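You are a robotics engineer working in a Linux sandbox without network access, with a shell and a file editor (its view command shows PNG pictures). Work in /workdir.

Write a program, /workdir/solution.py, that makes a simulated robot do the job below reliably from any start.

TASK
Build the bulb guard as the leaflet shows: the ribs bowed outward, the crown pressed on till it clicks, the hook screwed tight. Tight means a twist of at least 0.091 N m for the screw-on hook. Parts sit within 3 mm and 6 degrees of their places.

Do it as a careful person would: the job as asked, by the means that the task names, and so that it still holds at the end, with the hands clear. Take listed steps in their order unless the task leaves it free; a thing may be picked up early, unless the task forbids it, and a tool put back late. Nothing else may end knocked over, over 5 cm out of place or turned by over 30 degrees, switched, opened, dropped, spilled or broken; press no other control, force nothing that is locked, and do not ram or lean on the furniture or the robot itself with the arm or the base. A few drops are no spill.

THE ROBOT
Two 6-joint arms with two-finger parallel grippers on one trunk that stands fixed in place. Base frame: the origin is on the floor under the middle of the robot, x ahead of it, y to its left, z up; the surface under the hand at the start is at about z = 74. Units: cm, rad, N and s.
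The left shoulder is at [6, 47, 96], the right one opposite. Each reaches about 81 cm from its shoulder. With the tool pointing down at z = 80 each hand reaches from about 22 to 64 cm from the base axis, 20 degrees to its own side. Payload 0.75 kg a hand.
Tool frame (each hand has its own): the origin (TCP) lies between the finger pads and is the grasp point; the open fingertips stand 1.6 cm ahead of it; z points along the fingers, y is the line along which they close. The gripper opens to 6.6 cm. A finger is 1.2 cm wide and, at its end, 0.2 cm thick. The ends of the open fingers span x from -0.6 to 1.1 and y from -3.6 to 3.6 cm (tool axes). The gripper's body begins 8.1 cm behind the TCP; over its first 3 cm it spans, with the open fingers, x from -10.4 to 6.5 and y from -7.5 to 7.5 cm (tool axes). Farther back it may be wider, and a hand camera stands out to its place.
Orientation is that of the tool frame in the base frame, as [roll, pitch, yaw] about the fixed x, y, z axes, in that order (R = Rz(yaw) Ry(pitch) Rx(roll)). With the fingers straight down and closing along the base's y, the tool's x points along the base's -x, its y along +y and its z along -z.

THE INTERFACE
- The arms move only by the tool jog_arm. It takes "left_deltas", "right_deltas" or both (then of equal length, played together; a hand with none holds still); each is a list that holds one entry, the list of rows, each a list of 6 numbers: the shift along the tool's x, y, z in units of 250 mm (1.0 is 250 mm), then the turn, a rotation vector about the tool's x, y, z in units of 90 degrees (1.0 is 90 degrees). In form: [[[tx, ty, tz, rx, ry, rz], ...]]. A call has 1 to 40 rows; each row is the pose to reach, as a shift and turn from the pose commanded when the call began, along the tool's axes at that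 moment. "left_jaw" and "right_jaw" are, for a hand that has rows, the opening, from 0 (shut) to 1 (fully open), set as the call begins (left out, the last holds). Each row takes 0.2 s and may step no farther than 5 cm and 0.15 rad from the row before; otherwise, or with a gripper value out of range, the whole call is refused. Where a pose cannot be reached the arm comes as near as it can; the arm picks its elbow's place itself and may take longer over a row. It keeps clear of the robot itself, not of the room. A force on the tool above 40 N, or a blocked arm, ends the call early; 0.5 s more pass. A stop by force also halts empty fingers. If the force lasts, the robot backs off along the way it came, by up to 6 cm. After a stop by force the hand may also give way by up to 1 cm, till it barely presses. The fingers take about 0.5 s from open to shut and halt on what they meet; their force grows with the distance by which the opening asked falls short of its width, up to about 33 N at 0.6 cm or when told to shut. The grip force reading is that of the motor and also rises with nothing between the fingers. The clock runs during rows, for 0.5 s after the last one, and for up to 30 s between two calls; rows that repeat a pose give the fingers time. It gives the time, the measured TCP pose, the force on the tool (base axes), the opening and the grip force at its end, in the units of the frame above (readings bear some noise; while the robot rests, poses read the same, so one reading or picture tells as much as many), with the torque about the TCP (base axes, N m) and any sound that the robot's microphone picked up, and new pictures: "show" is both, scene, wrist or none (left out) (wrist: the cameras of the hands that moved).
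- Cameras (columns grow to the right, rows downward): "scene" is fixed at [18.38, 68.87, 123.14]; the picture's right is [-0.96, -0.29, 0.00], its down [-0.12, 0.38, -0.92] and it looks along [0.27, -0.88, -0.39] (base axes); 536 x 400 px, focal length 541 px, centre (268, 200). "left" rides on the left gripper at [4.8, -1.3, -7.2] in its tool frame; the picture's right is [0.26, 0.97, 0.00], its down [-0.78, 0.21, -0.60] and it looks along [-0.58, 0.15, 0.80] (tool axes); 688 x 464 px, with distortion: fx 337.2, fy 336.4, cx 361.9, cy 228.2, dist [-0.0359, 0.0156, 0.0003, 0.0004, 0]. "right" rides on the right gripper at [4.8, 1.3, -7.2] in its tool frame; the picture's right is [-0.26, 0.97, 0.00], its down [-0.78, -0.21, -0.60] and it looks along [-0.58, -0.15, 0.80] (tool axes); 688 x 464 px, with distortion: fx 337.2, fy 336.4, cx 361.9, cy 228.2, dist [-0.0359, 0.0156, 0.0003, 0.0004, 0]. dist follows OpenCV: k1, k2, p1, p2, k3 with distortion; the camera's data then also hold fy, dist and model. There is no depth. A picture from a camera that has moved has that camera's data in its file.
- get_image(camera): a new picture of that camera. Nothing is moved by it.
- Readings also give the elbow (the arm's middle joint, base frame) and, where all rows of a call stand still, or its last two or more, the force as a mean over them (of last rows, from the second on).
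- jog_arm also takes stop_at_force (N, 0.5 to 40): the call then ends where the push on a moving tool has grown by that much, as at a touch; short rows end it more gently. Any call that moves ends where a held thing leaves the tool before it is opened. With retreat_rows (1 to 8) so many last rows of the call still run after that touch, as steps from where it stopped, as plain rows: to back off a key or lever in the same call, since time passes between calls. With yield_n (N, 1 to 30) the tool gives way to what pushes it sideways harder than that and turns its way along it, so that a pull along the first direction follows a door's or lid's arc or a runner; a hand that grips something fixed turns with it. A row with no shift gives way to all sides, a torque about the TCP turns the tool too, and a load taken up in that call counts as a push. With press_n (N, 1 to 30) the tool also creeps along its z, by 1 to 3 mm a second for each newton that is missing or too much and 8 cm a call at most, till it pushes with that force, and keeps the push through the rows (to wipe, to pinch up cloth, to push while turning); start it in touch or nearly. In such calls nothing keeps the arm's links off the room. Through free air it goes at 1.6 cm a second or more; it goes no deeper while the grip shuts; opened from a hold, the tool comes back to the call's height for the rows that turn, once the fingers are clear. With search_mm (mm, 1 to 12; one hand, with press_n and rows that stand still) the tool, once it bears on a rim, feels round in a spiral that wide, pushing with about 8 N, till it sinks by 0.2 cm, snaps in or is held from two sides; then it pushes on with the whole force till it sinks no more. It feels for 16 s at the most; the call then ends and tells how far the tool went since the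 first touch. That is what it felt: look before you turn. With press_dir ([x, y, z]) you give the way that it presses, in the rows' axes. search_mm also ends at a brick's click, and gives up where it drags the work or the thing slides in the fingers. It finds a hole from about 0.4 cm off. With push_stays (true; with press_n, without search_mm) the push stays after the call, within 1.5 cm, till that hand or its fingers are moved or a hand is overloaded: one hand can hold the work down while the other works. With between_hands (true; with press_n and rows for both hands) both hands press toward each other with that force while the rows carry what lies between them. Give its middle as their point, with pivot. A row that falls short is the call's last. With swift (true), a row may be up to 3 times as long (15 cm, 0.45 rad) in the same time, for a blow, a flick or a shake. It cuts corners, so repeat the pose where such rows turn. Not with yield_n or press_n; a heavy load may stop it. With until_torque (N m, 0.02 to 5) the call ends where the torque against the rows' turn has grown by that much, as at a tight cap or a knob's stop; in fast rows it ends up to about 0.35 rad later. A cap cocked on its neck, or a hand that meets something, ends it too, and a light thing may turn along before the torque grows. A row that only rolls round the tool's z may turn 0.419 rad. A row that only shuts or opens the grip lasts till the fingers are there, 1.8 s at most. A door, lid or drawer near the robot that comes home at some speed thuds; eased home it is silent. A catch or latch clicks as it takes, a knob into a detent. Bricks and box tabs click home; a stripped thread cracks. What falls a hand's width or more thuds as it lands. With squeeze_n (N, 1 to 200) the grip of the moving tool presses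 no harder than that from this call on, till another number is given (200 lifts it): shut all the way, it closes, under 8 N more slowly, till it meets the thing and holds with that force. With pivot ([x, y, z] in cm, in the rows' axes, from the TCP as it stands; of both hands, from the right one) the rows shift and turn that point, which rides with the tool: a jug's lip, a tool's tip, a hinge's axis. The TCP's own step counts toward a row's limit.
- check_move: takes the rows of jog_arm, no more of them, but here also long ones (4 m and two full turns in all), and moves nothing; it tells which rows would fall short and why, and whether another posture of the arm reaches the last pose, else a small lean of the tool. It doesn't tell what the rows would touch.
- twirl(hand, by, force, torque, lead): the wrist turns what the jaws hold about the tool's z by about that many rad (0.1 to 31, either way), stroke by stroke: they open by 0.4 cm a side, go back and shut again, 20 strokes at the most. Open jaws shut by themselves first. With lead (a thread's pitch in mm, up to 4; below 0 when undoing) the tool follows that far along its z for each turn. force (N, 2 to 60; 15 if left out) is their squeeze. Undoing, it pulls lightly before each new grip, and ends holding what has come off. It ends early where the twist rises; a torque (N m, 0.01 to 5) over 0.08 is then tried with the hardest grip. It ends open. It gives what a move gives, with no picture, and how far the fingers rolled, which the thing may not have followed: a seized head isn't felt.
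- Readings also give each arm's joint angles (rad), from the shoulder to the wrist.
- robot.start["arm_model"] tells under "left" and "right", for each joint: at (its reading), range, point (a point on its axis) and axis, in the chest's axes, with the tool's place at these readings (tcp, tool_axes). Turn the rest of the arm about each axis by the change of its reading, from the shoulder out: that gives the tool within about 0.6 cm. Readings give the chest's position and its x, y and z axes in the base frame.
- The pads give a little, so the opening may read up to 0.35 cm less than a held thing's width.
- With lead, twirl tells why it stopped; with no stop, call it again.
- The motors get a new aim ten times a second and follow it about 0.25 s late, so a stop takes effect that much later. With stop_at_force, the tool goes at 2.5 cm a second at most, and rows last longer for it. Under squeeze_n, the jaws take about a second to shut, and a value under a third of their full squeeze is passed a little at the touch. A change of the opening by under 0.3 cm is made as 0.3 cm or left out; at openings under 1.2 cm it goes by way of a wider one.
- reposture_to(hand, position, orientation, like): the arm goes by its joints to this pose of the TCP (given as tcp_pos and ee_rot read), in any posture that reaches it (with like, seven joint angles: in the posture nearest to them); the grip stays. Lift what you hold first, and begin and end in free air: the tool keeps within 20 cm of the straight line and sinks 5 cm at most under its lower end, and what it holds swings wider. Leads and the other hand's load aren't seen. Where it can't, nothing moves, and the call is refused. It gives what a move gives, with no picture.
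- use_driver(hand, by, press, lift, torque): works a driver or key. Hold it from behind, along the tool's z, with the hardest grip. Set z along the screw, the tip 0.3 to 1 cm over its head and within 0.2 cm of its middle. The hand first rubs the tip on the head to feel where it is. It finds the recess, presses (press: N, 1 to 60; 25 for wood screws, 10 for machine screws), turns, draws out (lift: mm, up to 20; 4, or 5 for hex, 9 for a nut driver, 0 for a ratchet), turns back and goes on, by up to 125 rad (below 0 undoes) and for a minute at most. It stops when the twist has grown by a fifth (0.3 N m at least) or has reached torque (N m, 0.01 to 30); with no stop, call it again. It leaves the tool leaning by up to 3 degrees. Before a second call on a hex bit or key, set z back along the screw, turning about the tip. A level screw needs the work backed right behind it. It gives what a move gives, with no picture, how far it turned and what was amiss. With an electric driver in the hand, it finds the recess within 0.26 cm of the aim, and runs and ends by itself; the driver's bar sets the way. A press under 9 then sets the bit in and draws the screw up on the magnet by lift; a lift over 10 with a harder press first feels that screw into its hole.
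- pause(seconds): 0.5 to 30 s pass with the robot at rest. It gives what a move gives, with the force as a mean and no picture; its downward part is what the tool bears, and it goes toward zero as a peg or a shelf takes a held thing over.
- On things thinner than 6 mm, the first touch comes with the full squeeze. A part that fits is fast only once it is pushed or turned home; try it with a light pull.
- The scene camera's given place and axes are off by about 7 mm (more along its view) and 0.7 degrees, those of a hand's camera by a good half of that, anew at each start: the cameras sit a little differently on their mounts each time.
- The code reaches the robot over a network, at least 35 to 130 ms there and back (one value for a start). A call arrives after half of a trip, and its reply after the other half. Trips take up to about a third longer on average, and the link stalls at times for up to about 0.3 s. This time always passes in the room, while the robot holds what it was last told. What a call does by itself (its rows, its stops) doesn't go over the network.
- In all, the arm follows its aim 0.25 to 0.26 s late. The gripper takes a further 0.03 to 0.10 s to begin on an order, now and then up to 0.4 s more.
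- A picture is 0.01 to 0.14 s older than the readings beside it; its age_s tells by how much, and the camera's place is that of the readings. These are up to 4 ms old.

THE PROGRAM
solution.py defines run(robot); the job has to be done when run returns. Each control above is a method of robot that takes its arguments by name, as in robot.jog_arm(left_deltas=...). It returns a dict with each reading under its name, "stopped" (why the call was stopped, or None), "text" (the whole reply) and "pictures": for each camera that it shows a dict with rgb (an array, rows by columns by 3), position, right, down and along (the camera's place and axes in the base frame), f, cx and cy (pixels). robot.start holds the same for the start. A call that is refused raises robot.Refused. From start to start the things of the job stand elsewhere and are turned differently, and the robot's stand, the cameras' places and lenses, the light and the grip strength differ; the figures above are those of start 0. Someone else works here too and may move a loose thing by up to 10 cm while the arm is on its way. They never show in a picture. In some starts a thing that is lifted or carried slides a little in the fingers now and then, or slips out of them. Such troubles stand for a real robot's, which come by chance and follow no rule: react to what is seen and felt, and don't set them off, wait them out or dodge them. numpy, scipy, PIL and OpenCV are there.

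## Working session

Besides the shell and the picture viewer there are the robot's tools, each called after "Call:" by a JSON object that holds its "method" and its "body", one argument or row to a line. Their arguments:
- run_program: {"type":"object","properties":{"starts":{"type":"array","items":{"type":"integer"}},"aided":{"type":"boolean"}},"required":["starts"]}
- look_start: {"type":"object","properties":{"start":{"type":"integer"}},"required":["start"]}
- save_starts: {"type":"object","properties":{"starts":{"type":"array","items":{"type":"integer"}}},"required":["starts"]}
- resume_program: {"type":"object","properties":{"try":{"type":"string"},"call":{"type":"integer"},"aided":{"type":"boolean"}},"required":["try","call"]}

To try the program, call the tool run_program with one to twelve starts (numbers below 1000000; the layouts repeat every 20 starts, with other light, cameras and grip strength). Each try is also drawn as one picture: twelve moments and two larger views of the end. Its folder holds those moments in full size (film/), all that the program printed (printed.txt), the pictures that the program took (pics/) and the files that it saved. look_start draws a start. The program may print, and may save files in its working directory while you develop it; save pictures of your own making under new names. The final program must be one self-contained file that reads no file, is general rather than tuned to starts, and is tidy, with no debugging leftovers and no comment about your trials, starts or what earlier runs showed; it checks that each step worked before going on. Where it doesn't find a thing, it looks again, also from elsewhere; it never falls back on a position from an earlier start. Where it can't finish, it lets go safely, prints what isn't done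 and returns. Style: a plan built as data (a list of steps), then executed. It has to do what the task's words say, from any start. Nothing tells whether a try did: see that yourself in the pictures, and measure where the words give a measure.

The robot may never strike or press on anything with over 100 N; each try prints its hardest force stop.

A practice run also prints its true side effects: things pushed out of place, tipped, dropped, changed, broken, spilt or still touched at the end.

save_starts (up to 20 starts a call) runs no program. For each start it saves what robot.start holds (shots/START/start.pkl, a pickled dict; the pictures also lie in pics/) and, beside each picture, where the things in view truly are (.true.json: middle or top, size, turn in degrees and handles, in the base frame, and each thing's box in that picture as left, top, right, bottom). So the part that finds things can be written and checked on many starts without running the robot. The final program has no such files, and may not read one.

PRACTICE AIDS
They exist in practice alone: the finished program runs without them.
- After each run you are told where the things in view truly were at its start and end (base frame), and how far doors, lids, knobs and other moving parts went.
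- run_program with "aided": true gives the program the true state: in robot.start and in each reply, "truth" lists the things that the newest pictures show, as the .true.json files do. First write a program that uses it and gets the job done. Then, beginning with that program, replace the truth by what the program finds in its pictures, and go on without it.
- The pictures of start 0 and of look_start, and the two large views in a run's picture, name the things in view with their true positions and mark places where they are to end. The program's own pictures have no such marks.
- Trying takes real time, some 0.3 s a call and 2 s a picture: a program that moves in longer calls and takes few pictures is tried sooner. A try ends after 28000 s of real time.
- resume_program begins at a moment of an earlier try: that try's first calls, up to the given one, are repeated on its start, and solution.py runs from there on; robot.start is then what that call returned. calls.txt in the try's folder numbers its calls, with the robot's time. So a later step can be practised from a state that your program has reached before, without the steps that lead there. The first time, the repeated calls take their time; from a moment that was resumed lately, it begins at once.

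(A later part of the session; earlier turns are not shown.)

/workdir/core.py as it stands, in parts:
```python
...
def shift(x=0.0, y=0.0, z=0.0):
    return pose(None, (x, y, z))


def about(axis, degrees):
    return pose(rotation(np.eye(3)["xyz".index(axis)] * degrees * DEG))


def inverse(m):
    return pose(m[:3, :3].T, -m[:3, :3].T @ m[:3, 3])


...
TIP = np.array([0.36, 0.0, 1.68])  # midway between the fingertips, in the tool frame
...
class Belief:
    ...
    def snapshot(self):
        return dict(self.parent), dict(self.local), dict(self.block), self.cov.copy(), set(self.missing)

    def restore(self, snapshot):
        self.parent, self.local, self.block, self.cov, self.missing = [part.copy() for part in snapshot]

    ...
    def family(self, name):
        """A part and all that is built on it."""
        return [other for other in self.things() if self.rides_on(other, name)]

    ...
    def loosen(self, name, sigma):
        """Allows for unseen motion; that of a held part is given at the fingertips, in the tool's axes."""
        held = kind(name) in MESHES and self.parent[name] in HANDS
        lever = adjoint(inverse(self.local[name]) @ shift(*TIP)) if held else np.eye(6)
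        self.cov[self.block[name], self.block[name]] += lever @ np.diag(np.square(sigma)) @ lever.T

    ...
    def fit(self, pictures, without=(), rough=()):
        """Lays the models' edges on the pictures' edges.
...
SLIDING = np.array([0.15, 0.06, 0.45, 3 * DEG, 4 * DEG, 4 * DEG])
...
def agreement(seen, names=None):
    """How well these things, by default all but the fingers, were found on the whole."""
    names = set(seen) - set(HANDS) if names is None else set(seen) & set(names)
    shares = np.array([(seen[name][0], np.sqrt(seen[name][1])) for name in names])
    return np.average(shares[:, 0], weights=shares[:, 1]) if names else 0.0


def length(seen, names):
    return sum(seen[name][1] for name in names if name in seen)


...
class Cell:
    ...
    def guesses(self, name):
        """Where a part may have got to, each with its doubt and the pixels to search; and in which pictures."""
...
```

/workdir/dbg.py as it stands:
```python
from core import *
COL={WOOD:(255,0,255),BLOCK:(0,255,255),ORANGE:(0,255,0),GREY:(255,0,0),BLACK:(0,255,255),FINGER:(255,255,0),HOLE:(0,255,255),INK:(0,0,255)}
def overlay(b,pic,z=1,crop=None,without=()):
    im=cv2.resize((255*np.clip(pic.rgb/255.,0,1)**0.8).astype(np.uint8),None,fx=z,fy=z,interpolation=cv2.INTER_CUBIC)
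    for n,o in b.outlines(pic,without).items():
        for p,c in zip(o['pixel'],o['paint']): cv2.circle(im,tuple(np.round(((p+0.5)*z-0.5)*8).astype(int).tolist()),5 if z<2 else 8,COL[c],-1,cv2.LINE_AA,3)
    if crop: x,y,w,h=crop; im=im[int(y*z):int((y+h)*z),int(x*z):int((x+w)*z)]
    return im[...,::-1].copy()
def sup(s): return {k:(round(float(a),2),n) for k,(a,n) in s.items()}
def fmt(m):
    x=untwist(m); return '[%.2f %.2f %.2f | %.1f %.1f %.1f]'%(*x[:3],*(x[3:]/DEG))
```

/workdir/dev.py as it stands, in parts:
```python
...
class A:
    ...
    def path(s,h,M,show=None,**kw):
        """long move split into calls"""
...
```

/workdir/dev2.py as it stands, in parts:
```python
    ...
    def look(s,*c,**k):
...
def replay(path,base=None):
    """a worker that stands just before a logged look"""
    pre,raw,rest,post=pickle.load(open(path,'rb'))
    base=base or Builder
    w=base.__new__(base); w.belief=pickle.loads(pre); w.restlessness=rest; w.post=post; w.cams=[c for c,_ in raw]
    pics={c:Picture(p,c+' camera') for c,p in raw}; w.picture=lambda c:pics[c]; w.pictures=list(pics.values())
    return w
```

View /workdir/my/m.jpg

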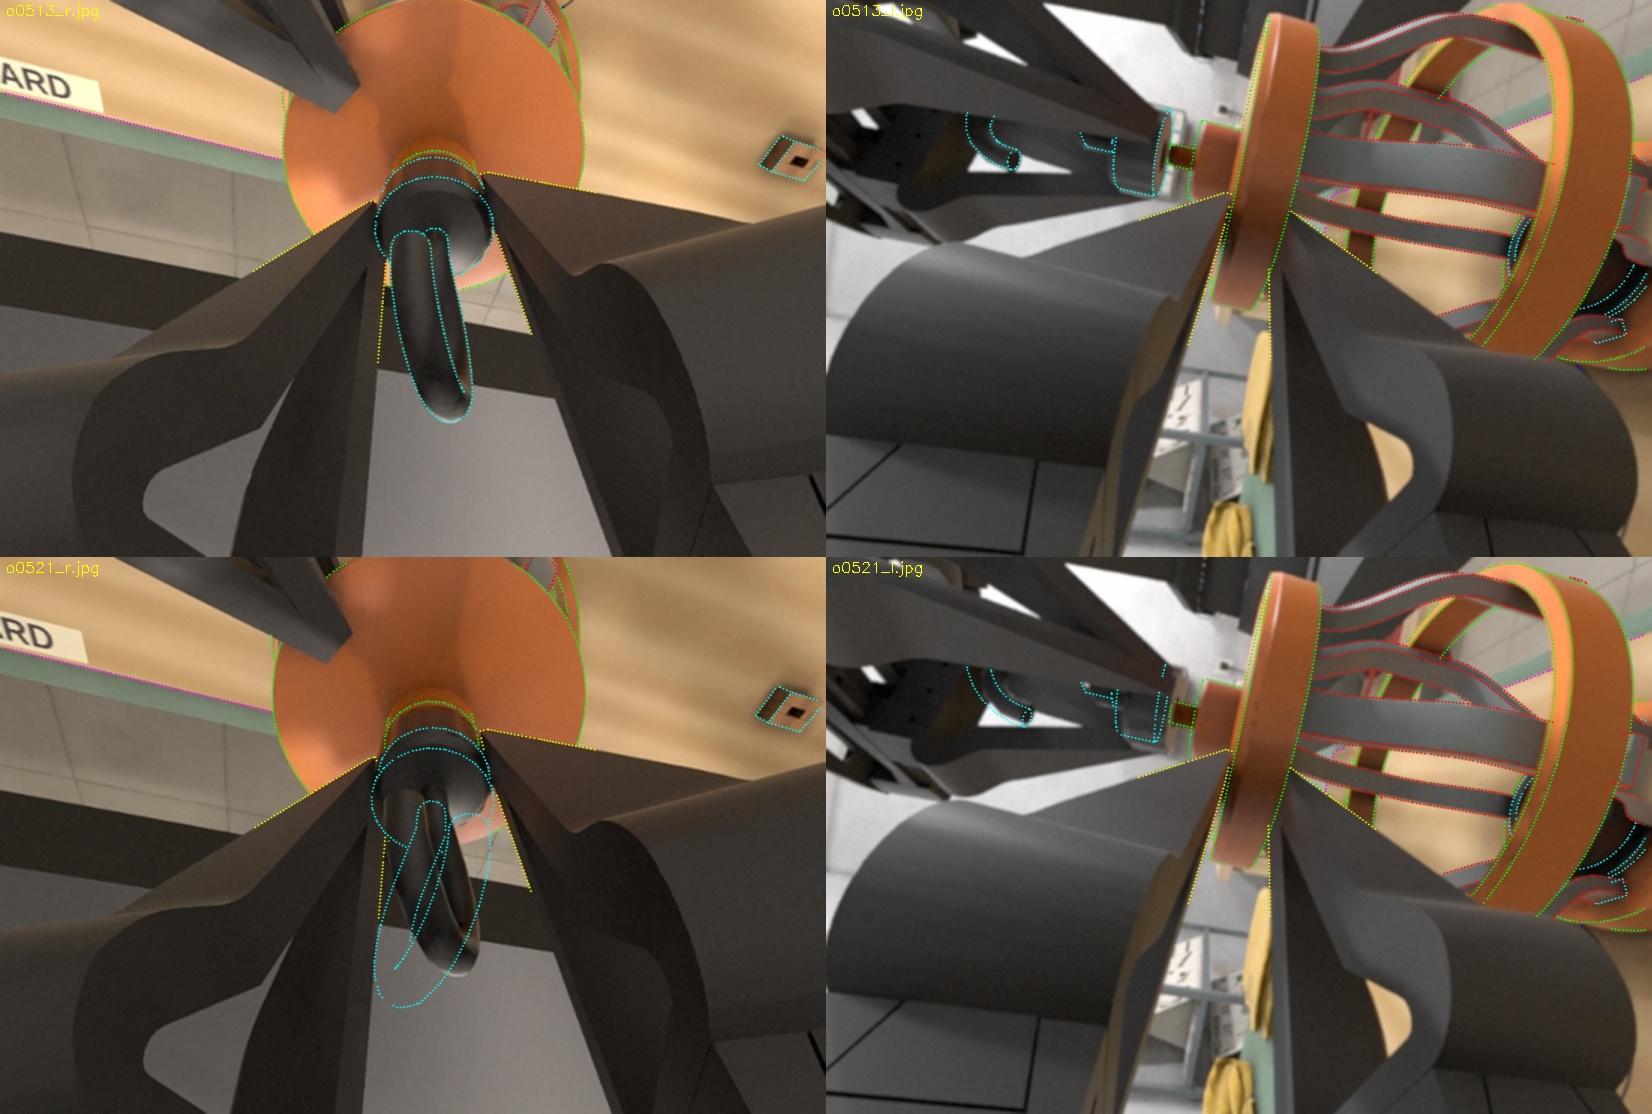

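```bash
cd /workdir; cat src/c_belief.py
```

```text
# ---------------------------------------------------------------- what is known about arms and parts

HANDS = ("left", "right")
JOINTS = [0, 1, 3, 4, 5, 6]
WOBBLE = spread(0.15, 0.15, 0.25, 0.25)


class Chain:
    """An arm's kinematics."""

    def __init__(self, model, chest):
        self.zero, self.limits = np.array(model["at"])[JOINTS], np.array(model["range"])[JOINTS]
        self.points = np.array(model["point"])[JOINTS] + chest
        self.axes = np.array(model["axis"])[JOINTS]
        self.axes /= np.linalg.norm(self.axes, axis=1)[:, None]
        self.tool = pose(squared_up(model["tool_axes"]), np.add(model["tcp"], chest))
        self.reach = np.linalg.norm(self.points[[2, 4]] - self.points[[1, 2]], axis=1).sum()
        self.wrist = apply(inverse(self.tool), self.points[4])
        self.roll = np.eye(6)[5] * np.sign(self.axes[5] @ self.tool[:3, 2])

    def links(self, q):
        """The tool's pose, and each joint's axis and a point on it."""
        turn, at, axes, points = np.eye(3), np.zeros(3), [], []
        for axis, point, angle in zip(self.axes, self.points, q - self.zero):
            axes.append(turn @ axis)
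            points.append(turn @ point + at)
            turn = turn @ rotation(axis * angle)
            at = points[-1] - turn @ point
        return pose(turn, at) @ self.tool, np.array(axes), np.array(points)

    def forward(self, q):
        return self.links(q)[0]

    def solve(self, goal, q):
        """The joint angles near q that give this pose, and by how much they miss it."""
        scale = np.array([1, 1, 1, 20, 20, 20.0])
        for _ in range(30):
            tool, axes, points = self.links(q)
            turn = Rotation.from_matrix(goal[:3, :3] @ tool[:3, :3].T).as_rotvec()
            error = np.r_[goal[:3, 3] - tool[:3, 3], turn] * scale
            if np.linalg.norm(error) < 1e-3:
                break
            slope = np.c_[np.cross(axes, tool[:3, 3] - points), axes].T * scale[:, None]
            step = np.linalg.solve(slope.T @ slope + 0.05 * np.eye(6), slope.T @ error)
            q = q + step / max(1, np.abs(step).max() / 0.4)
            q = np.r_[np.clip(q, *self.limits.T)[:5], wrapped(q[5], 2 * np.pi)]
        return q, np.linalg.norm(error)


class Belief:
    """A tree of frames with one joint covariance (a Kalman filter).

    "left joints" holds that arm's encoder offsets, "left" is its true tool frame and carries
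    "left camera" and whatever the hand holds.
    """

    def __init__(self, chains):
        self.chains, self.angles, self.opening = chains, {}, {}
        self.parent, self.local, self.block, self.cov = {}, {}, {}, np.zeros((0, 0))
        self.missing = set()
        for hand in HANDS:
            self.put(hand + " joints", None, np.zeros(6), np.full(6, 2.5 * DEG))
            self.put(hand, hand + " joints", np.eye(4), WOBBLE)

    def put(self, name, parent, local, sigma):
        """Sets a frame afresh, forgetting what was known of it."""
        if name not in self.block:
            self.block[name] = slice(len(self.cov), len(self.cov) + 6)
            self.cov = np.pad(self.cov, (0, 6))
        block = self.block[name]
        self.parent[name], self.local[name] = parent, local
        self.cov[block], self.cov[:, block] = 0, 0
        self.loosen(name, sigma)
        self.missing.discard(name)

    def snapshot(self):
        return dict(self.parent), dict(self.local), dict(self.block), self.cov.copy(), set(self.missing)

    def restore(self, snapshot):
        self.parent, self.local, self.block, self.cov, self.missing = [part.copy() for part in snapshot]

    def things(self):
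        return [name for name in self.local if kind(name) in MESHES and not {name, self.root(name)} & self.missing]

    def rides_on(self, name, carrier):
        return name is not None and (name == carrier or self.rides_on(self.parent[name], carrier))

    def family(self, name):
        """A part and all that is built on it."""
        return [other for other in self.things() if self.rides_on(other, name)]

    def root(self, name):
        """The part on which this one is built, or else itself."""
        return self.root(self.parent[name]) if self.parent[name] in ("collar", "crown") else name

    def loosen(self, name, sigma):
        """Allows for unseen motion; that of a held part is given at the fingertips, in the tool's axes."""
        held = kind(name) in MESHES and self.parent[name] in HANDS
        lever = adjoint(inverse(self.local[name]) @ shift(*TIP)) if held else np.eye(6)
        self.cov[self.block[name], self.block[name]] += lever @ np.diag(np.square(sigma)) @ lever.T

    def where(self, name, seen_from=None):
        if seen_from is not None:
            return inverse(self.where(seen_from)) @ self.where(name)
        if name is None:
            return np.eye(4)
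        if name.endswith("joints"):
            return self.chains[kind(name)].forward(self.angles[kind(name)] + self.local[name])
        return self.where(self.parent[name]) @ self.local[name]

    def slope(self, name):
        """The frame's twist in the base frame for a change of each unknown."""
        if name is None:
            return np.zeros((6, len(self.cov)))
        slope = self.slope(self.parent[name])
        if name.endswith("joints"):
            _, axes, points = self.chains[kind(name)].links(self.angles[kind(name)] + self.local[name])
            slope[:, self.block[name]] = np.c_[np.cross(points, axes), axes].T
        else:
            slope[:, self.block[name]] = adjoint(self.where(name))
        return slope

    def relative_slope(self, name, other):
        return adjoint(inverse(self.where(name))) @ (self.slope(name) - self.slope(other))

    def attach(self, name, parent, sigma):
        """From now on the frame moves with another parent."""
        change = np.eye(len(self.cov))
        change[self.block[name]] = self.relative_slope(name, parent)
        self.cov = change @ self.cov @ change.T
        self.local[name], self.parent[name] = self.where(name, parent), parent
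        self.loosen(name, sigma)

    def moved(self, hand, angles):
        """New encoder readings: the part of the arm's error that depends on posture fades with travel."""
        travel = np.abs(angles - self.angles.get(hand, angles)) @ [1, 1, 1, 0.7, 0.7, 0.3]
        self.angles[hand] = angles
        keep, block = np.exp(-travel / 0.6), self.block[hand]
        self.local[hand] = twist(untwist(self.local[hand]) * keep)
        self.cov[block] *= keep
        self.cov[:, block] *= keep
        self.loosen(hand, WOBBLE * np.sqrt(1 - keep**2))
        self.loosen(hand + " joints", np.full(6, 0.05 * DEG * np.sqrt(travel)))

    def step_from(self, origin, step):
        for name, block in self.block.items():
            self.local[name] = (origin[name] + step[block] if name.endswith("joints")
                                else origin[name] @ twist(step[block]))

    def touches(self, name, base):
        """Takes in that a part's origin lies on another thing's ground plane."""
        slope = self.relative_slope(name, base)[2]
        gain = self.cov @ slope / (slope @ self.cov @ slope + 0.03**2)
        self.step_from(dict(self.local), -gain * self.where(name, base)[2, 3])
        self.cov = self.cov - np.outer(gain, slope @ self.cov)

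    def render(self, picture):
        view = inverse(self.where(picture.camera))
        meshes = {name: MESHES[kind(name)] for name in self.things()}
        meshes.update({hand: finger_mesh(self.opening[hand]) for hand in HANDS})
        return Render(picture, {name: (mesh, view @ self.where(name)) for name, mesh in meshes.items()})

    def outlines(self, picture, without=()):
        """What the picture should show of its own fingers and of all things but these."""
        render, found = self.render(picture), {}
        for name in render.things:
            if name in without or (name in HANDS and name != kind(picture.camera)):
                continue
            outline = render.outline(name)
            if kind(name) == "rib" and "crown" in render.things:
                x, y, z = apply(self.where(name, "crown"), outline["point"]).T
                outside = (np.abs(z - 0.6) > 0.7) | (np.hypot(x, y) > 4.3)
                outline = {key: value[outside] for key, value in outline.items()}
            if len(outline["point"]) >= 6:
                found[name] = outline
        return found

    def unhidden(self, picture, name):
        """How many outline samples the thing would have with nothing before it."""
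        alone = Render(picture, {name: (MESHES[kind(name)], self.where(name, picture.camera))})
        return max(12, np.sum(~alone.outline(name)["plain"]))

    def pixel_slope(self, picture, name, outline):
        view = inverse(self.where(picture.camera))
        placed = view @ self.where(name)
        return picture.motion(outline, placed) @ adjoint(view) @ (self.slope(name) - self.slope(picture.camera))

    def align(self, picture, names, without, span):
        """A rough first step: shifts these things' outlines together onto their paints."""
        outlines = {name: o for name, o in self.outlines(picture, without).items() if name in names}
        if not outlines:
            return np.zeros(len(self.cov))
        offset = picture.best_shift(outlines.values(), span)
        slope = np.vstack([self.pixel_slope(picture, name, o) for name, o in outlines.items()])
        wanted = np.concatenate([o["normal"] @ offset for o in outlines.values()])
        worth = 3 / len(wanted)
        return self.cov @ np.linalg.solve(np.eye(len(self.cov)) + worth * slope.T @ slope @ self.cov,
                                          worth * slope.T @ wanted)

    def fit(self, pictures, without=(), rough=()):
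        """Lays the models' edges on the pictures' edges.

        Returns for each thing in view the share of its outline that was found, and the outline's length.
        """
        origin, step, unit = dict(self.local), np.zeros(len(self.cov)), np.eye(len(self.cov))
        for picture, (names, span) in itertools.product(pictures, rough):
            step += self.align(picture, names, without, span)
            self.step_from(origin, step)
        widest = {}
        for narrowing in (1.0, 0.65, 0.4, 0.22, 0.0, 0.0):
            if narrowing and widest and max(widest.values()) * narrowing < 2.5:
                continue
            evidence = []
            for picture in pictures:
                for name, outline in self.outlines(picture, without).items():
                    if (picture, name) not in widest:
                        slope = self.pixel_slope(picture, name, outline)
                        widest[picture, name] = np.clip(3.5 * np.sqrt(((slope @ self.cov) * slope).sum(1).max()), 4, 16)
                    reach = max(2, round(widest[picture, name] * narrowing))
                    picture.seek(outline, reach)
                    evidence.append((picture, name, outline, reach, self.pixel_slope(picture, name, outline)))
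            for tightening in (2, 3, 5):
                information, pull = np.zeros_like(unit), np.zeros(len(unit))
                for picture, name, outline, reach, slope in evidence:
                    scale = max(reach / tightening, 0.5)
                    misfit = outline["misfit"] = picture.misfit(outline, self.where(name, picture.camera))
                    weight = 0.5 * outline["weight"] / (1 + (misfit / scale) ** 2 / 2) ** 2 / max(scale, 1) ** 2
                    weight *= min(1, np.sqrt(100 / len(weight)))
                    information += slope.T @ (slope * weight[:, None])
                    pull -= slope.T @ (weight * misfit)
                cov = np.linalg.solve(unit + self.cov @ information, self.cov)
                step = cov @ (pull + information @ step)
                self.step_from(origin, step)
        self.cov = (cov + cov.T) / 2
        tally = {}
        for picture, name, outline, _, _ in evidence:
            depth = apply(self.where(name, picture.camera), outline["point"])[:, 2]
            found = (np.abs(outline["misfit"]) < 1.0 + 6 / depth) & (outline["weight"] > 0.15)
            telling = ~outline["plain"] & (found | ~picture.lost_in_room(outline))
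            tally[name] = np.r_[tally.get(name, []), found[telling]]
        return {name: (found.mean(), len(found)) for name, found in tally.items() if len(found)}

    def showing(self, picture, names):
        """Where the picture should show one of these things; None stands for the room."""
        known = self.render(picture)
        owners = [k - 1 for k, name in enumerate([None, *known.things]) if name in names]
        return np.pad(np.isin(known.owner, owners)[known.faces][1:-1, 1:-1], 1).astype(np.float32)

    def scan(self, picture, probes, frame, stances, xs, ys):
        """Tries probes in each stance all over a grid in this frame; returns the best scores and poses."""
        paint, inside, outside = probes
        view, clear = self.where(frame, picture.camera), self.showing(picture, (None, "board"))
        mask = cv2.GaussianBlur(picture.masks[paint], (0, 0), 1.0) * clear
        spots = np.array([(x, y, 0) for x in xs for y in ys])
        spots = spots[np.r_[True, (np.abs(picture.pixels(apply(view, spots[1:])) / picture.size - 0.5) < 0.7).all(1)]]
        offsets = (spots @ view[:3, :3].T).astype(np.float32)[:, None]
        scores = []
        for stance in stances:
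            inner, outer = [picture.pixels(apply(view @ stance, p).astype(np.float32) + offsets)
                            for p in (inside, outside.reshape(-1, 3))]
            around = sample(mask, outer).reshape(len(spots), 2, -1).min(1) + 1 - sample(clear, outer[:, :len(inside)])
            scores.append((sample(mask, inner) * (1 - np.minimum(around, 1))).mean(1))
        scores, best = np.array(scores), []
        for _ in range(3):
            stance, spot = np.unravel_index(scores.argmax(), scores.shape)
            best.append((scores[stance, spot], shift(*spots[spot]) @ stances[stance]))
            scores[:, np.linalg.norm(spots - spots[spot], axis=1) < 2.5] = 0
        return best

    def lying_ribs(self, pictures):
        """The poses in which a rib best fills the space over the board that is grey in all the pictures."""
        step, heights = 0.3, np.linspace(0.3, 13.5, 14)
        axes = [np.arange(-half - 8, half + 8, step) for half in BOARD_HALF] + [np.arange(-4.5, 10, step)]
        space = np.stack(np.meshgrid(*axes, indexing="ij"), -1).astype(np.float32)
        grey = np.float32(space[..., 2] > -0.2)
        for picture in pictures:
            telling = cv2.erode(self.showing(picture, set(self.things()) - set(RIBS)), np.ones((7, 7)))
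            mask = cv2.GaussianBlur(cv2.dilate(picture.masks[GREY], None), (0, 0), 1.0) * telling + 0.4 * (1 - telling)
            view = self.where("board", picture.camera)
            grey *= [sample(mask, picture.pixels(apply(view, slab))) for slab in space]
        middles = np.flatnonzero((grey > 0.35) & (grey * (space[..., 2] < 5) >= np.sort(grey.ravel())[-2500]))
        line = np.c_[np.interp(heights, *np.transpose(RIB_LINE)[::-1]), 0 * heights, heights]
        found = {}
        for yaw, tip, roll in itertools.product(range(0, 360, 4), range(60, 121, 6), range(0, 360, 30)):
            stance = about("z", yaw) @ about("y", tip) @ about("z", roll) @ shift(-2.2, 0, -7.5)
            offsets = np.round(apply(stance, line) / step).astype(int) @ grey.strides // grey.itemsize
            scores = np.take(grey, middles[:, None] + offsets, mode="clip").mean(1)
            rival = (yaw // 30, roll // 90)
            if scores.max(initial=0) > found.get(rival, (0.45,))[0]:
                found[rival] = (scores.max(), shift(*space.reshape(-1, 3)[middles[scores.argmax()]]) @ stance)
        return [place for _, place in sorted(found.values(), key=lambda entry: -entry[0])[:8]]
```

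```bash
cd /workdir; cat > my/t236.py <<'E'
import sys; sys.path.insert(0,'/workdir')
from dev2 import *
class W(Builder):
    n=0
    def trace(s,name,seen):
        belief=s.belief
        before, family, (guesses, pictures) = belief.snapshot(), belief.family(name), s.guesses(name)
        local=belief.local[name]; print(name,'before',sup({k:seen[k] for k in family if k in seen}))
        for guess,sigma,span in guesses:
            belief.local[name]=guess; belief.loosen(name,sigma)
            r=belief.fit(pictures,rough=[(family,span)])
            print('   ',fmt(inverse(local)@guess),'->',fmt(inverse(local)@belief.local[name]),'%.2f %d found %d'%(agreement(r,family),length(r,family),agreement(r,family)*length(r,family)))
            belief.restore(before)
        return {}
for p in sys.argv[1:]:
    w=replay(p,W); w.arms={}; w.look(*w.cams)
E
python3 my/t236.py runs/065_start236/l0521.pkl
```

```text
hook before {'hook': (0.39, 93)}
    [-0.00 -0.00 -0.30 | 0.0 0.0 0.0] -> [-0.03 -0.01 -0.20 | -1.1 1.7 -0.6] 0.70 89 found 62
    [-0.00 -0.00 -0.30 | 0.0 -0.0 20.0] -> [0.09 0.01 -0.15 | 1.2 -5.4 22.2] 0.68 108 found 73
    [-0.00 -0.00 -0.30 | -0.0 -0.0 -20.0] -> [0.05 -0.01 -0.10 | -0.9 -0.1 -19.5] 0.55 74 found 41
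    [-0.00 -0.00 -0.30 | 0.0 -0.0 40.0] -> [0.06 -0.01 -0.19 | -2.1 -0.8 37.7] 0.67 109 found 73
    [-0.00 -0.00 -0.30 | -0.0 -0.0 -40.0] -> [-0.14 0.04 0.44 | -2.4 1.0 -40.8] 0.82 78 found 64
    [0.06 -0.00 -0.32 | -0.1 -8.0 0.1] -> [0.10 -0.00 -0.12 | -2.1 -7.0 -3.8] 0.65 82 found 53
    [0.06 -0.00 -0.32 | -1.5 -7.9 20.0] -> [0.08 0.02 -0.22 | 0.7 -9.6 22.1] 0.55 132 found 73
    [0.06 -0.00 -0.32 | 1.3 -7.9 -19.9] -> [0.08 0.02 -0.07 | -0.8 -10.3 -18.5] 0.45 80 found 36
    [0.06 -0.00 -0.32 | -2.8 -7.7 40.0] -> [0.08 -0.02 -0.22 | -4.8 -6.7 37.5] 0.68 113 found 77
    [0.06 -0.00 -0.32 | 2.7 -7.7 -39.9] -> [-0.11 0.02 0.25 | 2.3 -6.3 -39.3] 0.59 88 found 52
    [-0.06 -0.00 -0.27 | 0.1 8.0 -0.1] -> [-0.04 -0.05 -0.16 | -0.7 7.8 2.8] 0.77 71 found 55
    [-0.06 -0.00 -0.27 | 1.5 7.9 19.9] -> [-0.06 -0.01 -0.18 | 0.8 8.2 19.1] 0.58 97 found 55
    [-0.06 -0.00 -0.27 | -1.3 7.9 -20.0] -> [-0.03 -0.01 -0.15 | -0.4 7.4 -18.8] 0.49 75 found 37
    [-0.06 -0.00 -0.27 | 2.8 7.7 39.9] -> [-0.05 -0.03 -0.17 | 1.3 9.1 38.8] 0.57 99 found 56
    [-0.06 -0.00 -0.27 | -2.7 7.7 -40.0] -> [-0.18 0.05 0.39 | -4.0 8.3 -40.6] 0.60 55 found 33
    [0.14 -0.00 -0.33 | -0.1 -17.0 0.1] -> [0.05 0.01 -0.03 | 0.4 -19.8 0.2] 0.54 107 found 57
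    [0.14 -0.00 -0.33 | -3.1 -16.8 20.0] -> [0.05 0.02 -0.18 | -0.6 -15.9 20.3] 0.58 130 found 75
    [0.14 -0.00 -0.33 | 2.8 -16.8 -19.7] -> [0.13 0.00 -0.10 | 3.8 -16.4 -19.2] 0.44 78 found 34
    [0.14 -0.00 -0.33 | -6.0 -16.3 39.8] -> [0.10 0.01 -0.10 | -8.0 -15.3 36.4] 0.56 105 found 59
    [0.14 -0.00 -0.33 | 5.8 -16.3 -39.6] -> [0.03 -0.01 -0.01 | 7.0 -21.6 -38.1] 0.52 98 found 51
    [-0.13 -0.00 -0.23 | 0.1 17.0 -0.1] -> [-0.14 -0.01 -0.16 | 1.6 16.8 0.7] 0.39 66 found 26
    [-0.13 -0.00 -0.23 | 3.1 16.8 19.7] -> [-0.26 0.02 0.17 | 1.6 18.1 17.9] 0.37 93 found 34
    [-0.13 -0.00 -0.23 | -2.8 16.8 -20.0] -> [-0.14 0.02 -0.16 | -0.2 15.6 -21.5] 0.45 64 found 29
    [-0.13 -0.00 -0.23 | 6.0 16.3 39.6] -> [-0.18 -0.00 -0.11 | 4.8 15.9 38.2] 0.32 98 found 31
    [-0.13 -0.00 -0.23 | -5.8 16.3 -39.8] -> [-0.15 -0.01 -0.16 | -4.9 15.0 -40.7] 0.41 63 found 26
    [0.23 -0.00 -0.33 | -0.2 -27.0 0.2] -> [0.14 0.03 0.10 | 0.4 -29.0 -0.3] 0.74 113 found 84
    [0.23 -0.00 -0.33 | -4.9 -26.7 19.8] -> [0.13 0.03 0.06 | -5.0 -29.0 21.0] 0.65 94 found 61
    [0.23 -0.00 -0.33 | 4.5 -26.8 -19.5] -> [0.15 0.02 0.10 | 5.3 -29.5 -19.9] 0.60 75 found 45
    [0.23 -0.00 -0.33 | -9.6 -25.8 39.4] -> [0.06 0.01 -0.10 | -12.5 -26.9 34.6] 0.71 120 found 85
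    [0.23 -0.00 -0.33 | 9.2 -25.9 -39.1] -> [0.10 0.00 0.00 | 8.7 -28.4 -37.5] 0.68 90 found 61
    [-0.19 0.00 -0.17 | 0.2 27.0 -0.2] -> [-0.22 0.01 -0.05 | 2.8 26.2 -0.8] 0.30 92 found 28
    [-0.19 0.00 -0.17 | 4.9 26.7 19.5] -> [-0.33 0.01 0.42 | 1.8 26.2 18.8] 0.41 102 found 42
    [-0.19 0.00 -0.17 | -4.5 26.8 -19.8] -> [-0.27 -0.03 -0.11 | -3.3 25.9 -19.1] 0.38 89 found 34
    [-0.19 0.00 -0.17 | 9.6 25.8 39.1] -> [-0.38 0.03 0.36 | 11.3 26.5 38.8] 0.44 101 found 43
    [-0.19 0.00 -0.17 | -9.2 26.0 -39.4] -> [-0.24 -0.01 -0.07 | -7.8 25.6 -39.2] 0.33 81 found 27
```

```bash
cd /workdir; cat > my/t236.py <<'E'
import sys; sys.path.insert(0,'/workdir')
from dev2 import *
class W(Builder):
    n=0
    def trace(s,name,seen):
        if name!='hook': return {}
        belief=s.belief
        before, family, (guesses, pictures) = belief.snapshot(), belief.family(name), s.guesses(name)
        local=belief.local[name]; print(name,'before',sup({k:seen[k] for k in family if k in seen}))
        res=[]
        for dz in (0,0.3):
         for tip in (0,8,-8):
          for turn in (0,7,-7,14,-14):
           for span in (0,26):
            guess=shift(*TIP)@about('y',tip)@shift(*-TIP)@shift(z=dz)@local@about('z',turn)
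            belief.local[name]=guess; belief.loosen(name,SLIDING)
            r=belief.fit(pictures,rough=[(family,span)] if span else ())
            res.append((agreement(r,family)*length(r,family),str((dz,tip,turn,span))+' -> '+fmt(inverse(local)@belief.local[name])+' %.2f %d'%(agreement(r,family),length(r,family)),overlay(belief,pictures[0],2,(260,120,220,260))))
            belief.restore(before)
        res.sort(key=lambda r:-r[0])
        for r in res[:14]: print('  %d'%r[0],r[1])
        cv2.imwrite('my/m.jpg',np.hstack([overlay(belief,pictures[0],2,(260,120,220,260))]+[r[2] for r in res[:3]]))
        return {}
for p in sys.argv[1:]:
    w=replay(p,W); w.arms={}; w.look(*w.cams)
E
python3 my/t236.py runs/065_start236/l0521.pkl
```

```text
hook before {'hook': (0.39, 93)}
  127 (0.3, 8, 7, 0) -> [0.07 0.00 -0.19 | -0.8 -6.3 5.9] 0.85 150
  120 (0.3, 8, 7, 26) -> [0.09 0.00 -0.17 | -0.8 -6.5 5.9] 0.85 141
  117 (0, 8, 7, 0) -> [0.08 0.00 -0.17 | -0.8 -6.8 5.9] 0.82 143
  117 (0, 0, 7, 0) -> [0.09 0.01 -0.04 | 0.4 -0.9 5.4] 0.88 133
  114 (0, 8, 7, 26) -> [0.06 0.02 -0.12 | -0.3 -5.7 5.9] 0.80 143
  111 (0, 0, 7, 26) -> [0.09 0.01 -0.04 | 0.4 -0.9 5.5] 0.87 128
  105 (0.3, 8, 14, 0) -> [0.15 -0.00 -0.08 | 1.0 -10.7 18.7] 0.69 152
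  103 (0.3, 0, 7, 0) -> [0.04 0.01 -0.10 | 0.1 0.4 5.6] 0.82 125
  100 (0.3, 0, 7, 26) -> [0.06 0.00 -0.08 | 0.1 -0.2 5.0] 0.84 120
  97 (0, 8, 14, 0) -> [0.15 -0.01 -0.04 | 1.1 -10.8 18.8] 0.64 152
  95 (0.3, 8, 0, 0) -> [0.08 -0.01 -0.19 | -0.7 -5.9 4.0] 0.77 123
  89 (0.3, 8, 14, 26) -> [0.08 0.01 -0.17 | 0.6 -7.2 13.4] 0.76 117
  89 (0, 8, 14, 26) -> [0.12 -0.00 -0.06 | 1.1 -10.7 18.8] 0.60 149
  79 (0, -8, 7, 26) -> [0.05 -0.01 -0.03 | 0.4 6.9 6.1] 0.81 97
```

View /workdir/my/m.jpg

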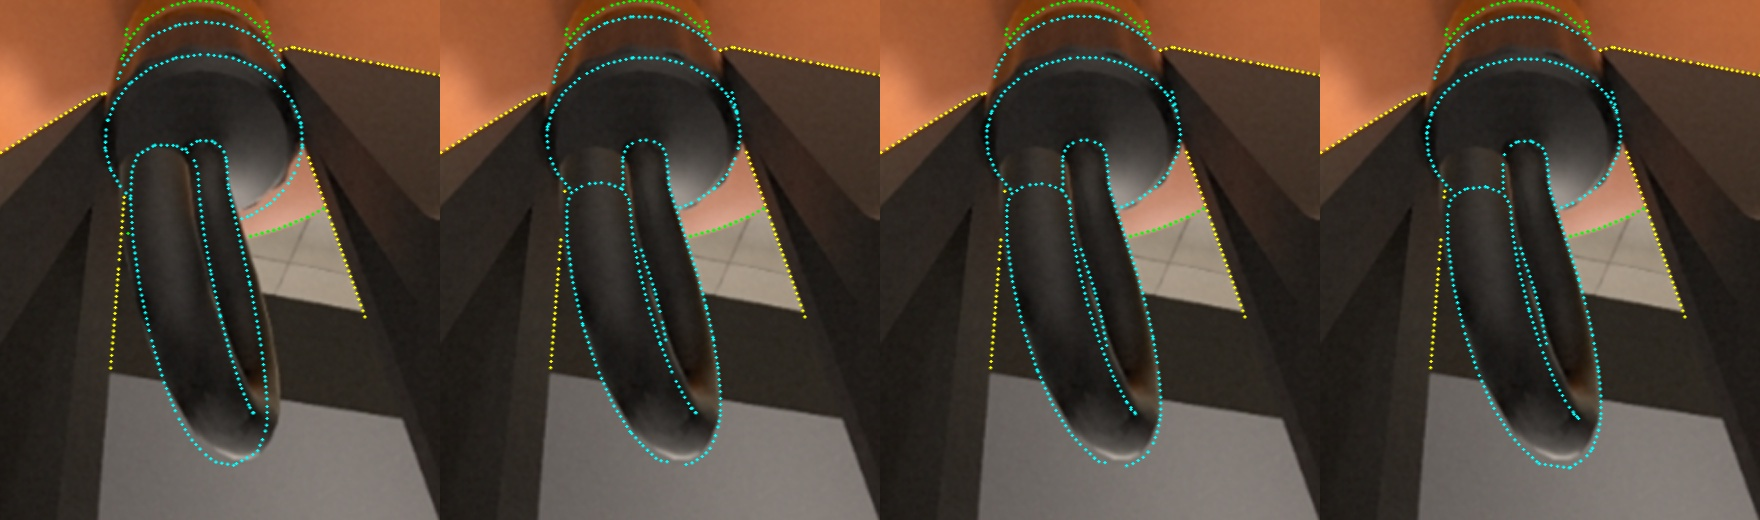

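```bash
cd /workdir; grep -E "^trace (hook|collar|crown|bush|hoop) (left|right) " runs/0[4-6]*/debug.txt | cut -c6-150 | head -70
```

```text
046_start50/debug.txt:trace crown right True 0.97 [ 0.03  0.02 -0.43  0.43 -0.86  0.6 ] call 497
046_start50/debug.txt:trace crown right True 0.98 [-0.39 -0.2   0.33 -5.39 10.42 -1.07] call 545
046_start50/debug.txt:trace hook right True 0.9 [ 0.03 -0.04  0.05  0.26  1.21 16.55] call 646
048_start101/debug.txt:trace hoop left True 0.89 [-0.06 -0.04 -0.11  0.26 -1.7  -0.74] call 525
048_start101/debug.txt:trace hook right True 0.91 [  0.08  -0.02  -0.02   0.02  -1.1  -17.14] call 629
048_start105/debug.txt:trace hook left True 0.82 [ 0.03 -0.   -0.17  0.08  0.97 17.31] call 36
048_start106/debug.txt:trace hook right True 0.87 [ 0.04  0.01  0.1  -1.07  0.08  0.2 ] call 515
048_start107/debug.txt:trace hook left True 0.92 [ 0.09 -0.01 -0.02  0.4  -1.24  4.34] call 664
048_start108/debug.txt:trace bush left True 0.92 [-0.03  0.08 -0.01  2.78  1.5  -0.2 ] call 102
048_start108/debug.txt:trace hoop left True 0.91 [ 0.11 -0.09 -0.09 -0.33  0.18 -1.49] call 460
048_start111/debug.txt:trace hook right True 0.95 [-0.03 -0.    0.14 -2.04 -1.39  0.12] call 589
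052_start113/debug.txt:trace collar right False 0.7 [0. 0. 0. 0. 0. 0.] call 34
052_start113/debug.txt:trace collar right False 0.7 [0. 0. 0. 0. 0. 0.] call 37
052_start113/debug.txt:trace hoop left True 0.89 [ 0.09 -0.07 -0.08 -0.42  0.21 -1.01] call 447
052_start114/debug.txt:trace hook right True 0.83 [ -0.     0.    -0.05   0.1   -0.06 -18.34] call 41
052_start115/debug.txt:trace collar right True 0.93 [-0.07  0.13 -0.74  4.    3.62  1.19] call 37
052_start116/debug.txt:trace hook right True 0.95 [-0.03  0.01  0.1   1.13  1.32 20.42] call 629
052_start117/debug.txt:trace crown right True 0.97 [-0.01  0.   -0.55  0.11 -0.14  0.31] call 532
052_start119/debug.txt:trace crown right True 0.99 [-0.07  0.05  0.04  1.67  1.49  0.63] call 571
052_start121/debug.txt:trace collar right True 0.96 [ 0.14  0.02 -0.63 -0.31 -5.42 -1.19] call 39
052_start121/debug.txt:trace hook right True 0.89 [-0.04  0.01  0.1   1.05  0.45 21.85] call 613
052_start130/debug.txt:trace collar right True 0.97 [ 0.07 -0.41  0.01 -1.62 -0.28 -0.45] call 514
060_start200/debug.txt:trace hoop left True 0.91 [-0.02 -0.12 -0.47  0.53  0.02 -1.29] call 382
060_start206/debug.txt:trace collar left True 0.95 [ 0.01  0.05 -0.32  0.46 -0.62 -0.35] call 76
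060_start206/debug.txt:trace crown right True 0.97 [-0.01  0.01 -0.68  0.2  -0.04 -0.12] call 651
060_start206/debug.txt:trace hook right True 0.92 [-0.06  0.02  0.09 -0.86 -1.13 21.36] call 733
061_start0/debug.txt:trace crown right True 0.97 [ 0.03 -0.11 -1.3  -0.09 -0.82 -0.43] call 483
061_start0/debug.txt:trace hook right True 0.87 [-0.02  0.01  0.02  1.11  0.43  0.86] call 610
061_start15/debug.txt:trace bush left True 0.82 [ 0.03  0.01 -0.34 -1.48  0.2   0.14] call 115
061_start15/debug.txt:trace crown right True 0.99 [ 0.11 -0.07 -0.49  0.84 -2.57 -0.38] call 526
061_start15/debug.txt:trace hook right True 0.86 [ 0.1  -0.05 -0.7  -0.03  0.78  0.23] call 587
061_start15/debug.txt:trace hook right True 0.88 [-0.13  0.02 -0.14  1.07  1.04 38.84] call 591
061_start15/debug.txt:trace hook right True 0.92 [-0.18  0.12 -0.04  1.64  2.23 -0.16] call 618
061_start15/debug.txt:trace hook right True 0.85 [-0.09  0.07 -0.03  1.15  1.2  20.05] call 634
061_start15/debug.txt:trace hook right True 0.91 [ 0.4   0.06 -0.31  0.66 -6.87 16.29] call 638
061_start18/debug.txt:trace hook right True 0.76 [  0.1   -0.06  -0.87   1.88  -6.73 -16.87] call 625
061_start18/debug.txt:trace hook right True 0.92 [-0.07 -0.02 -0.3   0.1   0.72  0.42] call 631
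061_start7/debug.txt:trace hook left True 0.87 [  0.05   0.01  -0.1   -0.05   0.09 -19.17] call 41
061_start7/debug.txt:trace collar left True 0.92 [-0.01 -0.04 -0.95 -0.45 -0.15  0.05] call 78
062_start211/debug.txt:trace hook right True 0.86 [ 0.01 -0.   -0.06  0.18  0.33 13.59] call 35
062_start211/debug.txt:trace crown right True 0.98 [ 0.01  0.02 -0.17  0.44 -0.23 -0.2 ] call 552
062_start211/debug.txt:trace hook right True 0.96 [-0.07  0.    0.12  0.05  0.6   2.06] call 637
065_start230/debug.txt:trace crown right True 1.0 [ 0.04 -0.03 -1.89  0.61 -2.07 -0.84] call 552
065_start230/debug.txt:trace crown right False 0.7 [0. 0. 0. 0. 0. 0.] call 555
065_start230/debug.txt:trace crown right True 0.97 [-0.01  0.01 -0.4   0.03  0.11 -0.56] call 584
065_start230/debug.txt:trace crown right True 0.97 [ 0.06  0.07  0.    1.67 -1.97 -0.33] call 610
065_start230/debug.txt:trace crown right True 0.98 [-0.01  0.1   0.03  2.38  0.04  0.07] call 629
065_start230/debug.txt:trace crown right True 0.98 [ 0.03  0.1   0.02  2.43 -0.99 -0.28] call 649
065_start230/debug.txt:trace crown right True 0.99 [ 0.11  0.07  0.06  2.   -3.64  0.2 ] call 708
065_start230/debug.txt:trace crown right True 1.0 [-0.02 -0.09 -0.01 -3.06  0.29 -0.03] call 783
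065_start230/debug.txt:trace crown right True 0.98 [-0.17 -0.14  0.03 -3.73  4.51  0.32] call 789
065_start230/debug.txt:trace crown right True 0.96 [-0.02 -0.08  0.03 -2.11  0.24 -0.86] call 836
065_start230/debug.txt:trace crown right True 0.98 [-0.11 -0.12  0.02 -3.88  2.88 -0.33] call 848
065_start230/debug.txt:trace crown right True 0.98 [ 0.05  0.1   0.05  2.66 -1.7   0.4 ] call 874
065_start234/debug.txt:trace hook right True 0.88 [ -0.04  -0.01   0.14  -0.23  -0.01 -21.93] call 49
065_start235/debug.txt:trace hook right True 0.91 [ 0.08 -0.02  0.07 -0.81 -1.1   8.24] call 610
065_start236/debug.txt:trace hook right True 0.82 [ -0.14   0.04   0.44  -2.38   0.96 -40.78] call 521
065_start236/debug.txt:trace hook right True 0.8 [ -0.02  -0.03  -0.03 -15.79   9.4  -39.39] call 579
065_start236/debug.txt:trace hook right False 0.7 [0. 0. 0. 0. 0. 0.] call 599
065_start236/debug.txt:trace hook right False 0.7 [0. 0. 0. 0. 0. 0.] call 602
065_start236/debug.txt:trace hook right False 0.7 [0. 0. 0. 0. 0. 0.] call 607
065_start239/debug.txt:trace hook right True 0.88 [-0.07  0.04  0.13  1.37  0.21 17.59] call 562
```

```bash
cd /workdir; grep -h "^drawn" runs/0[4-6]*/debug.txt | cut -c1-120 | tail -40; grep -c "^trace" runs/06*/debug.txt | awk -F: '{s+=$2} END {print s}'; ls runs/06[0-5]*/l*.pkl | wc -l; df -h /workdir | tail -1
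```

```text
drawn [1.06 0.34 0.  ] [ 0.09 -0.07  0.02] [0.29 0.22]
drawn [-0.2   1.04  0.  ] [ 0.03  0.02 -0.02] [-0.02  0.08]
drawn [-0.84  0.01  0.  ] [-0.   -0.03 -0.  ] [-0.39 -0.25]
drawn [-0.65 -0.47  0.  ] [-0.01 -0.01  0.18] [-0.25 -0.36]
drawn [-0.18  0.85  0.  ] [ 0.   -0.03  0.09] [-0.23  0.03]
drawn [ 0.07 -0.97  0.  ] [ 0.13 -0.    0.04] [-0.2  -0.48]
drawn [-0.41 -0.81  0.  ] [ 0.01  0.07 -0.02] [-0.11 -0.48]
drawn [-0.2   0.89  0.  ] [-0.05 -0.    0.05] [-0.12  0.51]
drawn [-0.16  1.85  0.  ] [ 0.11 -0.    0.24] [-0.04  0.13]
drawn [ 0.84 -0.45  0.  ] [ 0.02  0.06 -0.02] [ 0.15 -0.14]
drawn [ 0.85 -0.2   0.  ] [ 0.09  0.02 -0.08] [0.01 0.  ]
drawn [ 0.79 -0.2   0.  ] [-0.03 -0.22  0.21] [0.04 0.  ]
drawn [0.27 0.77 0.  ] [ 0.01  0.01 -0.08] [0.22 0.54]
drawn [ 0.43 -1.39  0.  ] [ 0.03 -0.01  0.09] [ 0.14 -0.16]
drawn [0.85 0.33 0.  ] [-0.1  -0.26 -0.01] [0.23 0.01]
drawn [-0.65  0.76  0.  ] [-0.05 -0.01  0.05] [-0.24  0.04]
drawn [ 1.13 -0.81  0.  ] [0.01 0.03 0.08] [ 0.26 -0.29]
drawn [ 0.53 -0.93  0.  ] [ 0.05  0.03 -0.06] [-0.32 -0.27]
drawn [-0.44 -1.01  0.  ] [-0.    0.01  0.14] [-0.27 -0.46]
drawn [-0.24  0.87  0.  ] [ 0.05 -0.07 -0.05] [0.02 0.31]
drawn [ 0.74 -0.49  0.  ] [ 0.11 -0.05  0.16] [-0.09  0.26]
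drawn [0.21 0.82 0.  ] [ 0.03 -0.11  0.23] [0.16 0.4 ]
drawn [ 0.62 -0.82  0.  ] [-0.03 -0.01 -0.05] [ 0.04 -0.06]
drawn [ 1.72 -0.03  0.  ] [-0.05  0.04 -0.09] [ 0.31 -0.31]
drawn [-0.91 -1.54  0.  ] [ 1.01  0.76 -0.15] [-0.72 -1.26]
drawn [-0.74 -0.88  0.  ] [-0.13  0.05 -0.05] [-0.48 -0.5 ]
drawn [0.03 0.81 0.  ] [ 0.08 -0.17  0.24] [-0.15  0.45]
drawn [-0.17  0.97  0.  ] [-0.01 -0.07  0.03] [-0.05  0.25]
drawn [ 0.99 -0.02  0.  ] [ 0.07 -0.02 -0.  ] [0.36 0.02]
drawn [0.36 0.89 0.  ] [ 0.01 -0.02  0.02] [-0.23  0.21]
drawn [0.94 0.24 0.  ] [-0.07 -0.04 -0.02] [0.07 0.45]
drawn [0.44 1.11 0.  ] [-0.02  0.08  0.03] [-0.03  0.49]
504
5166
/dev/vda        252G   28G   54G  34% /
```

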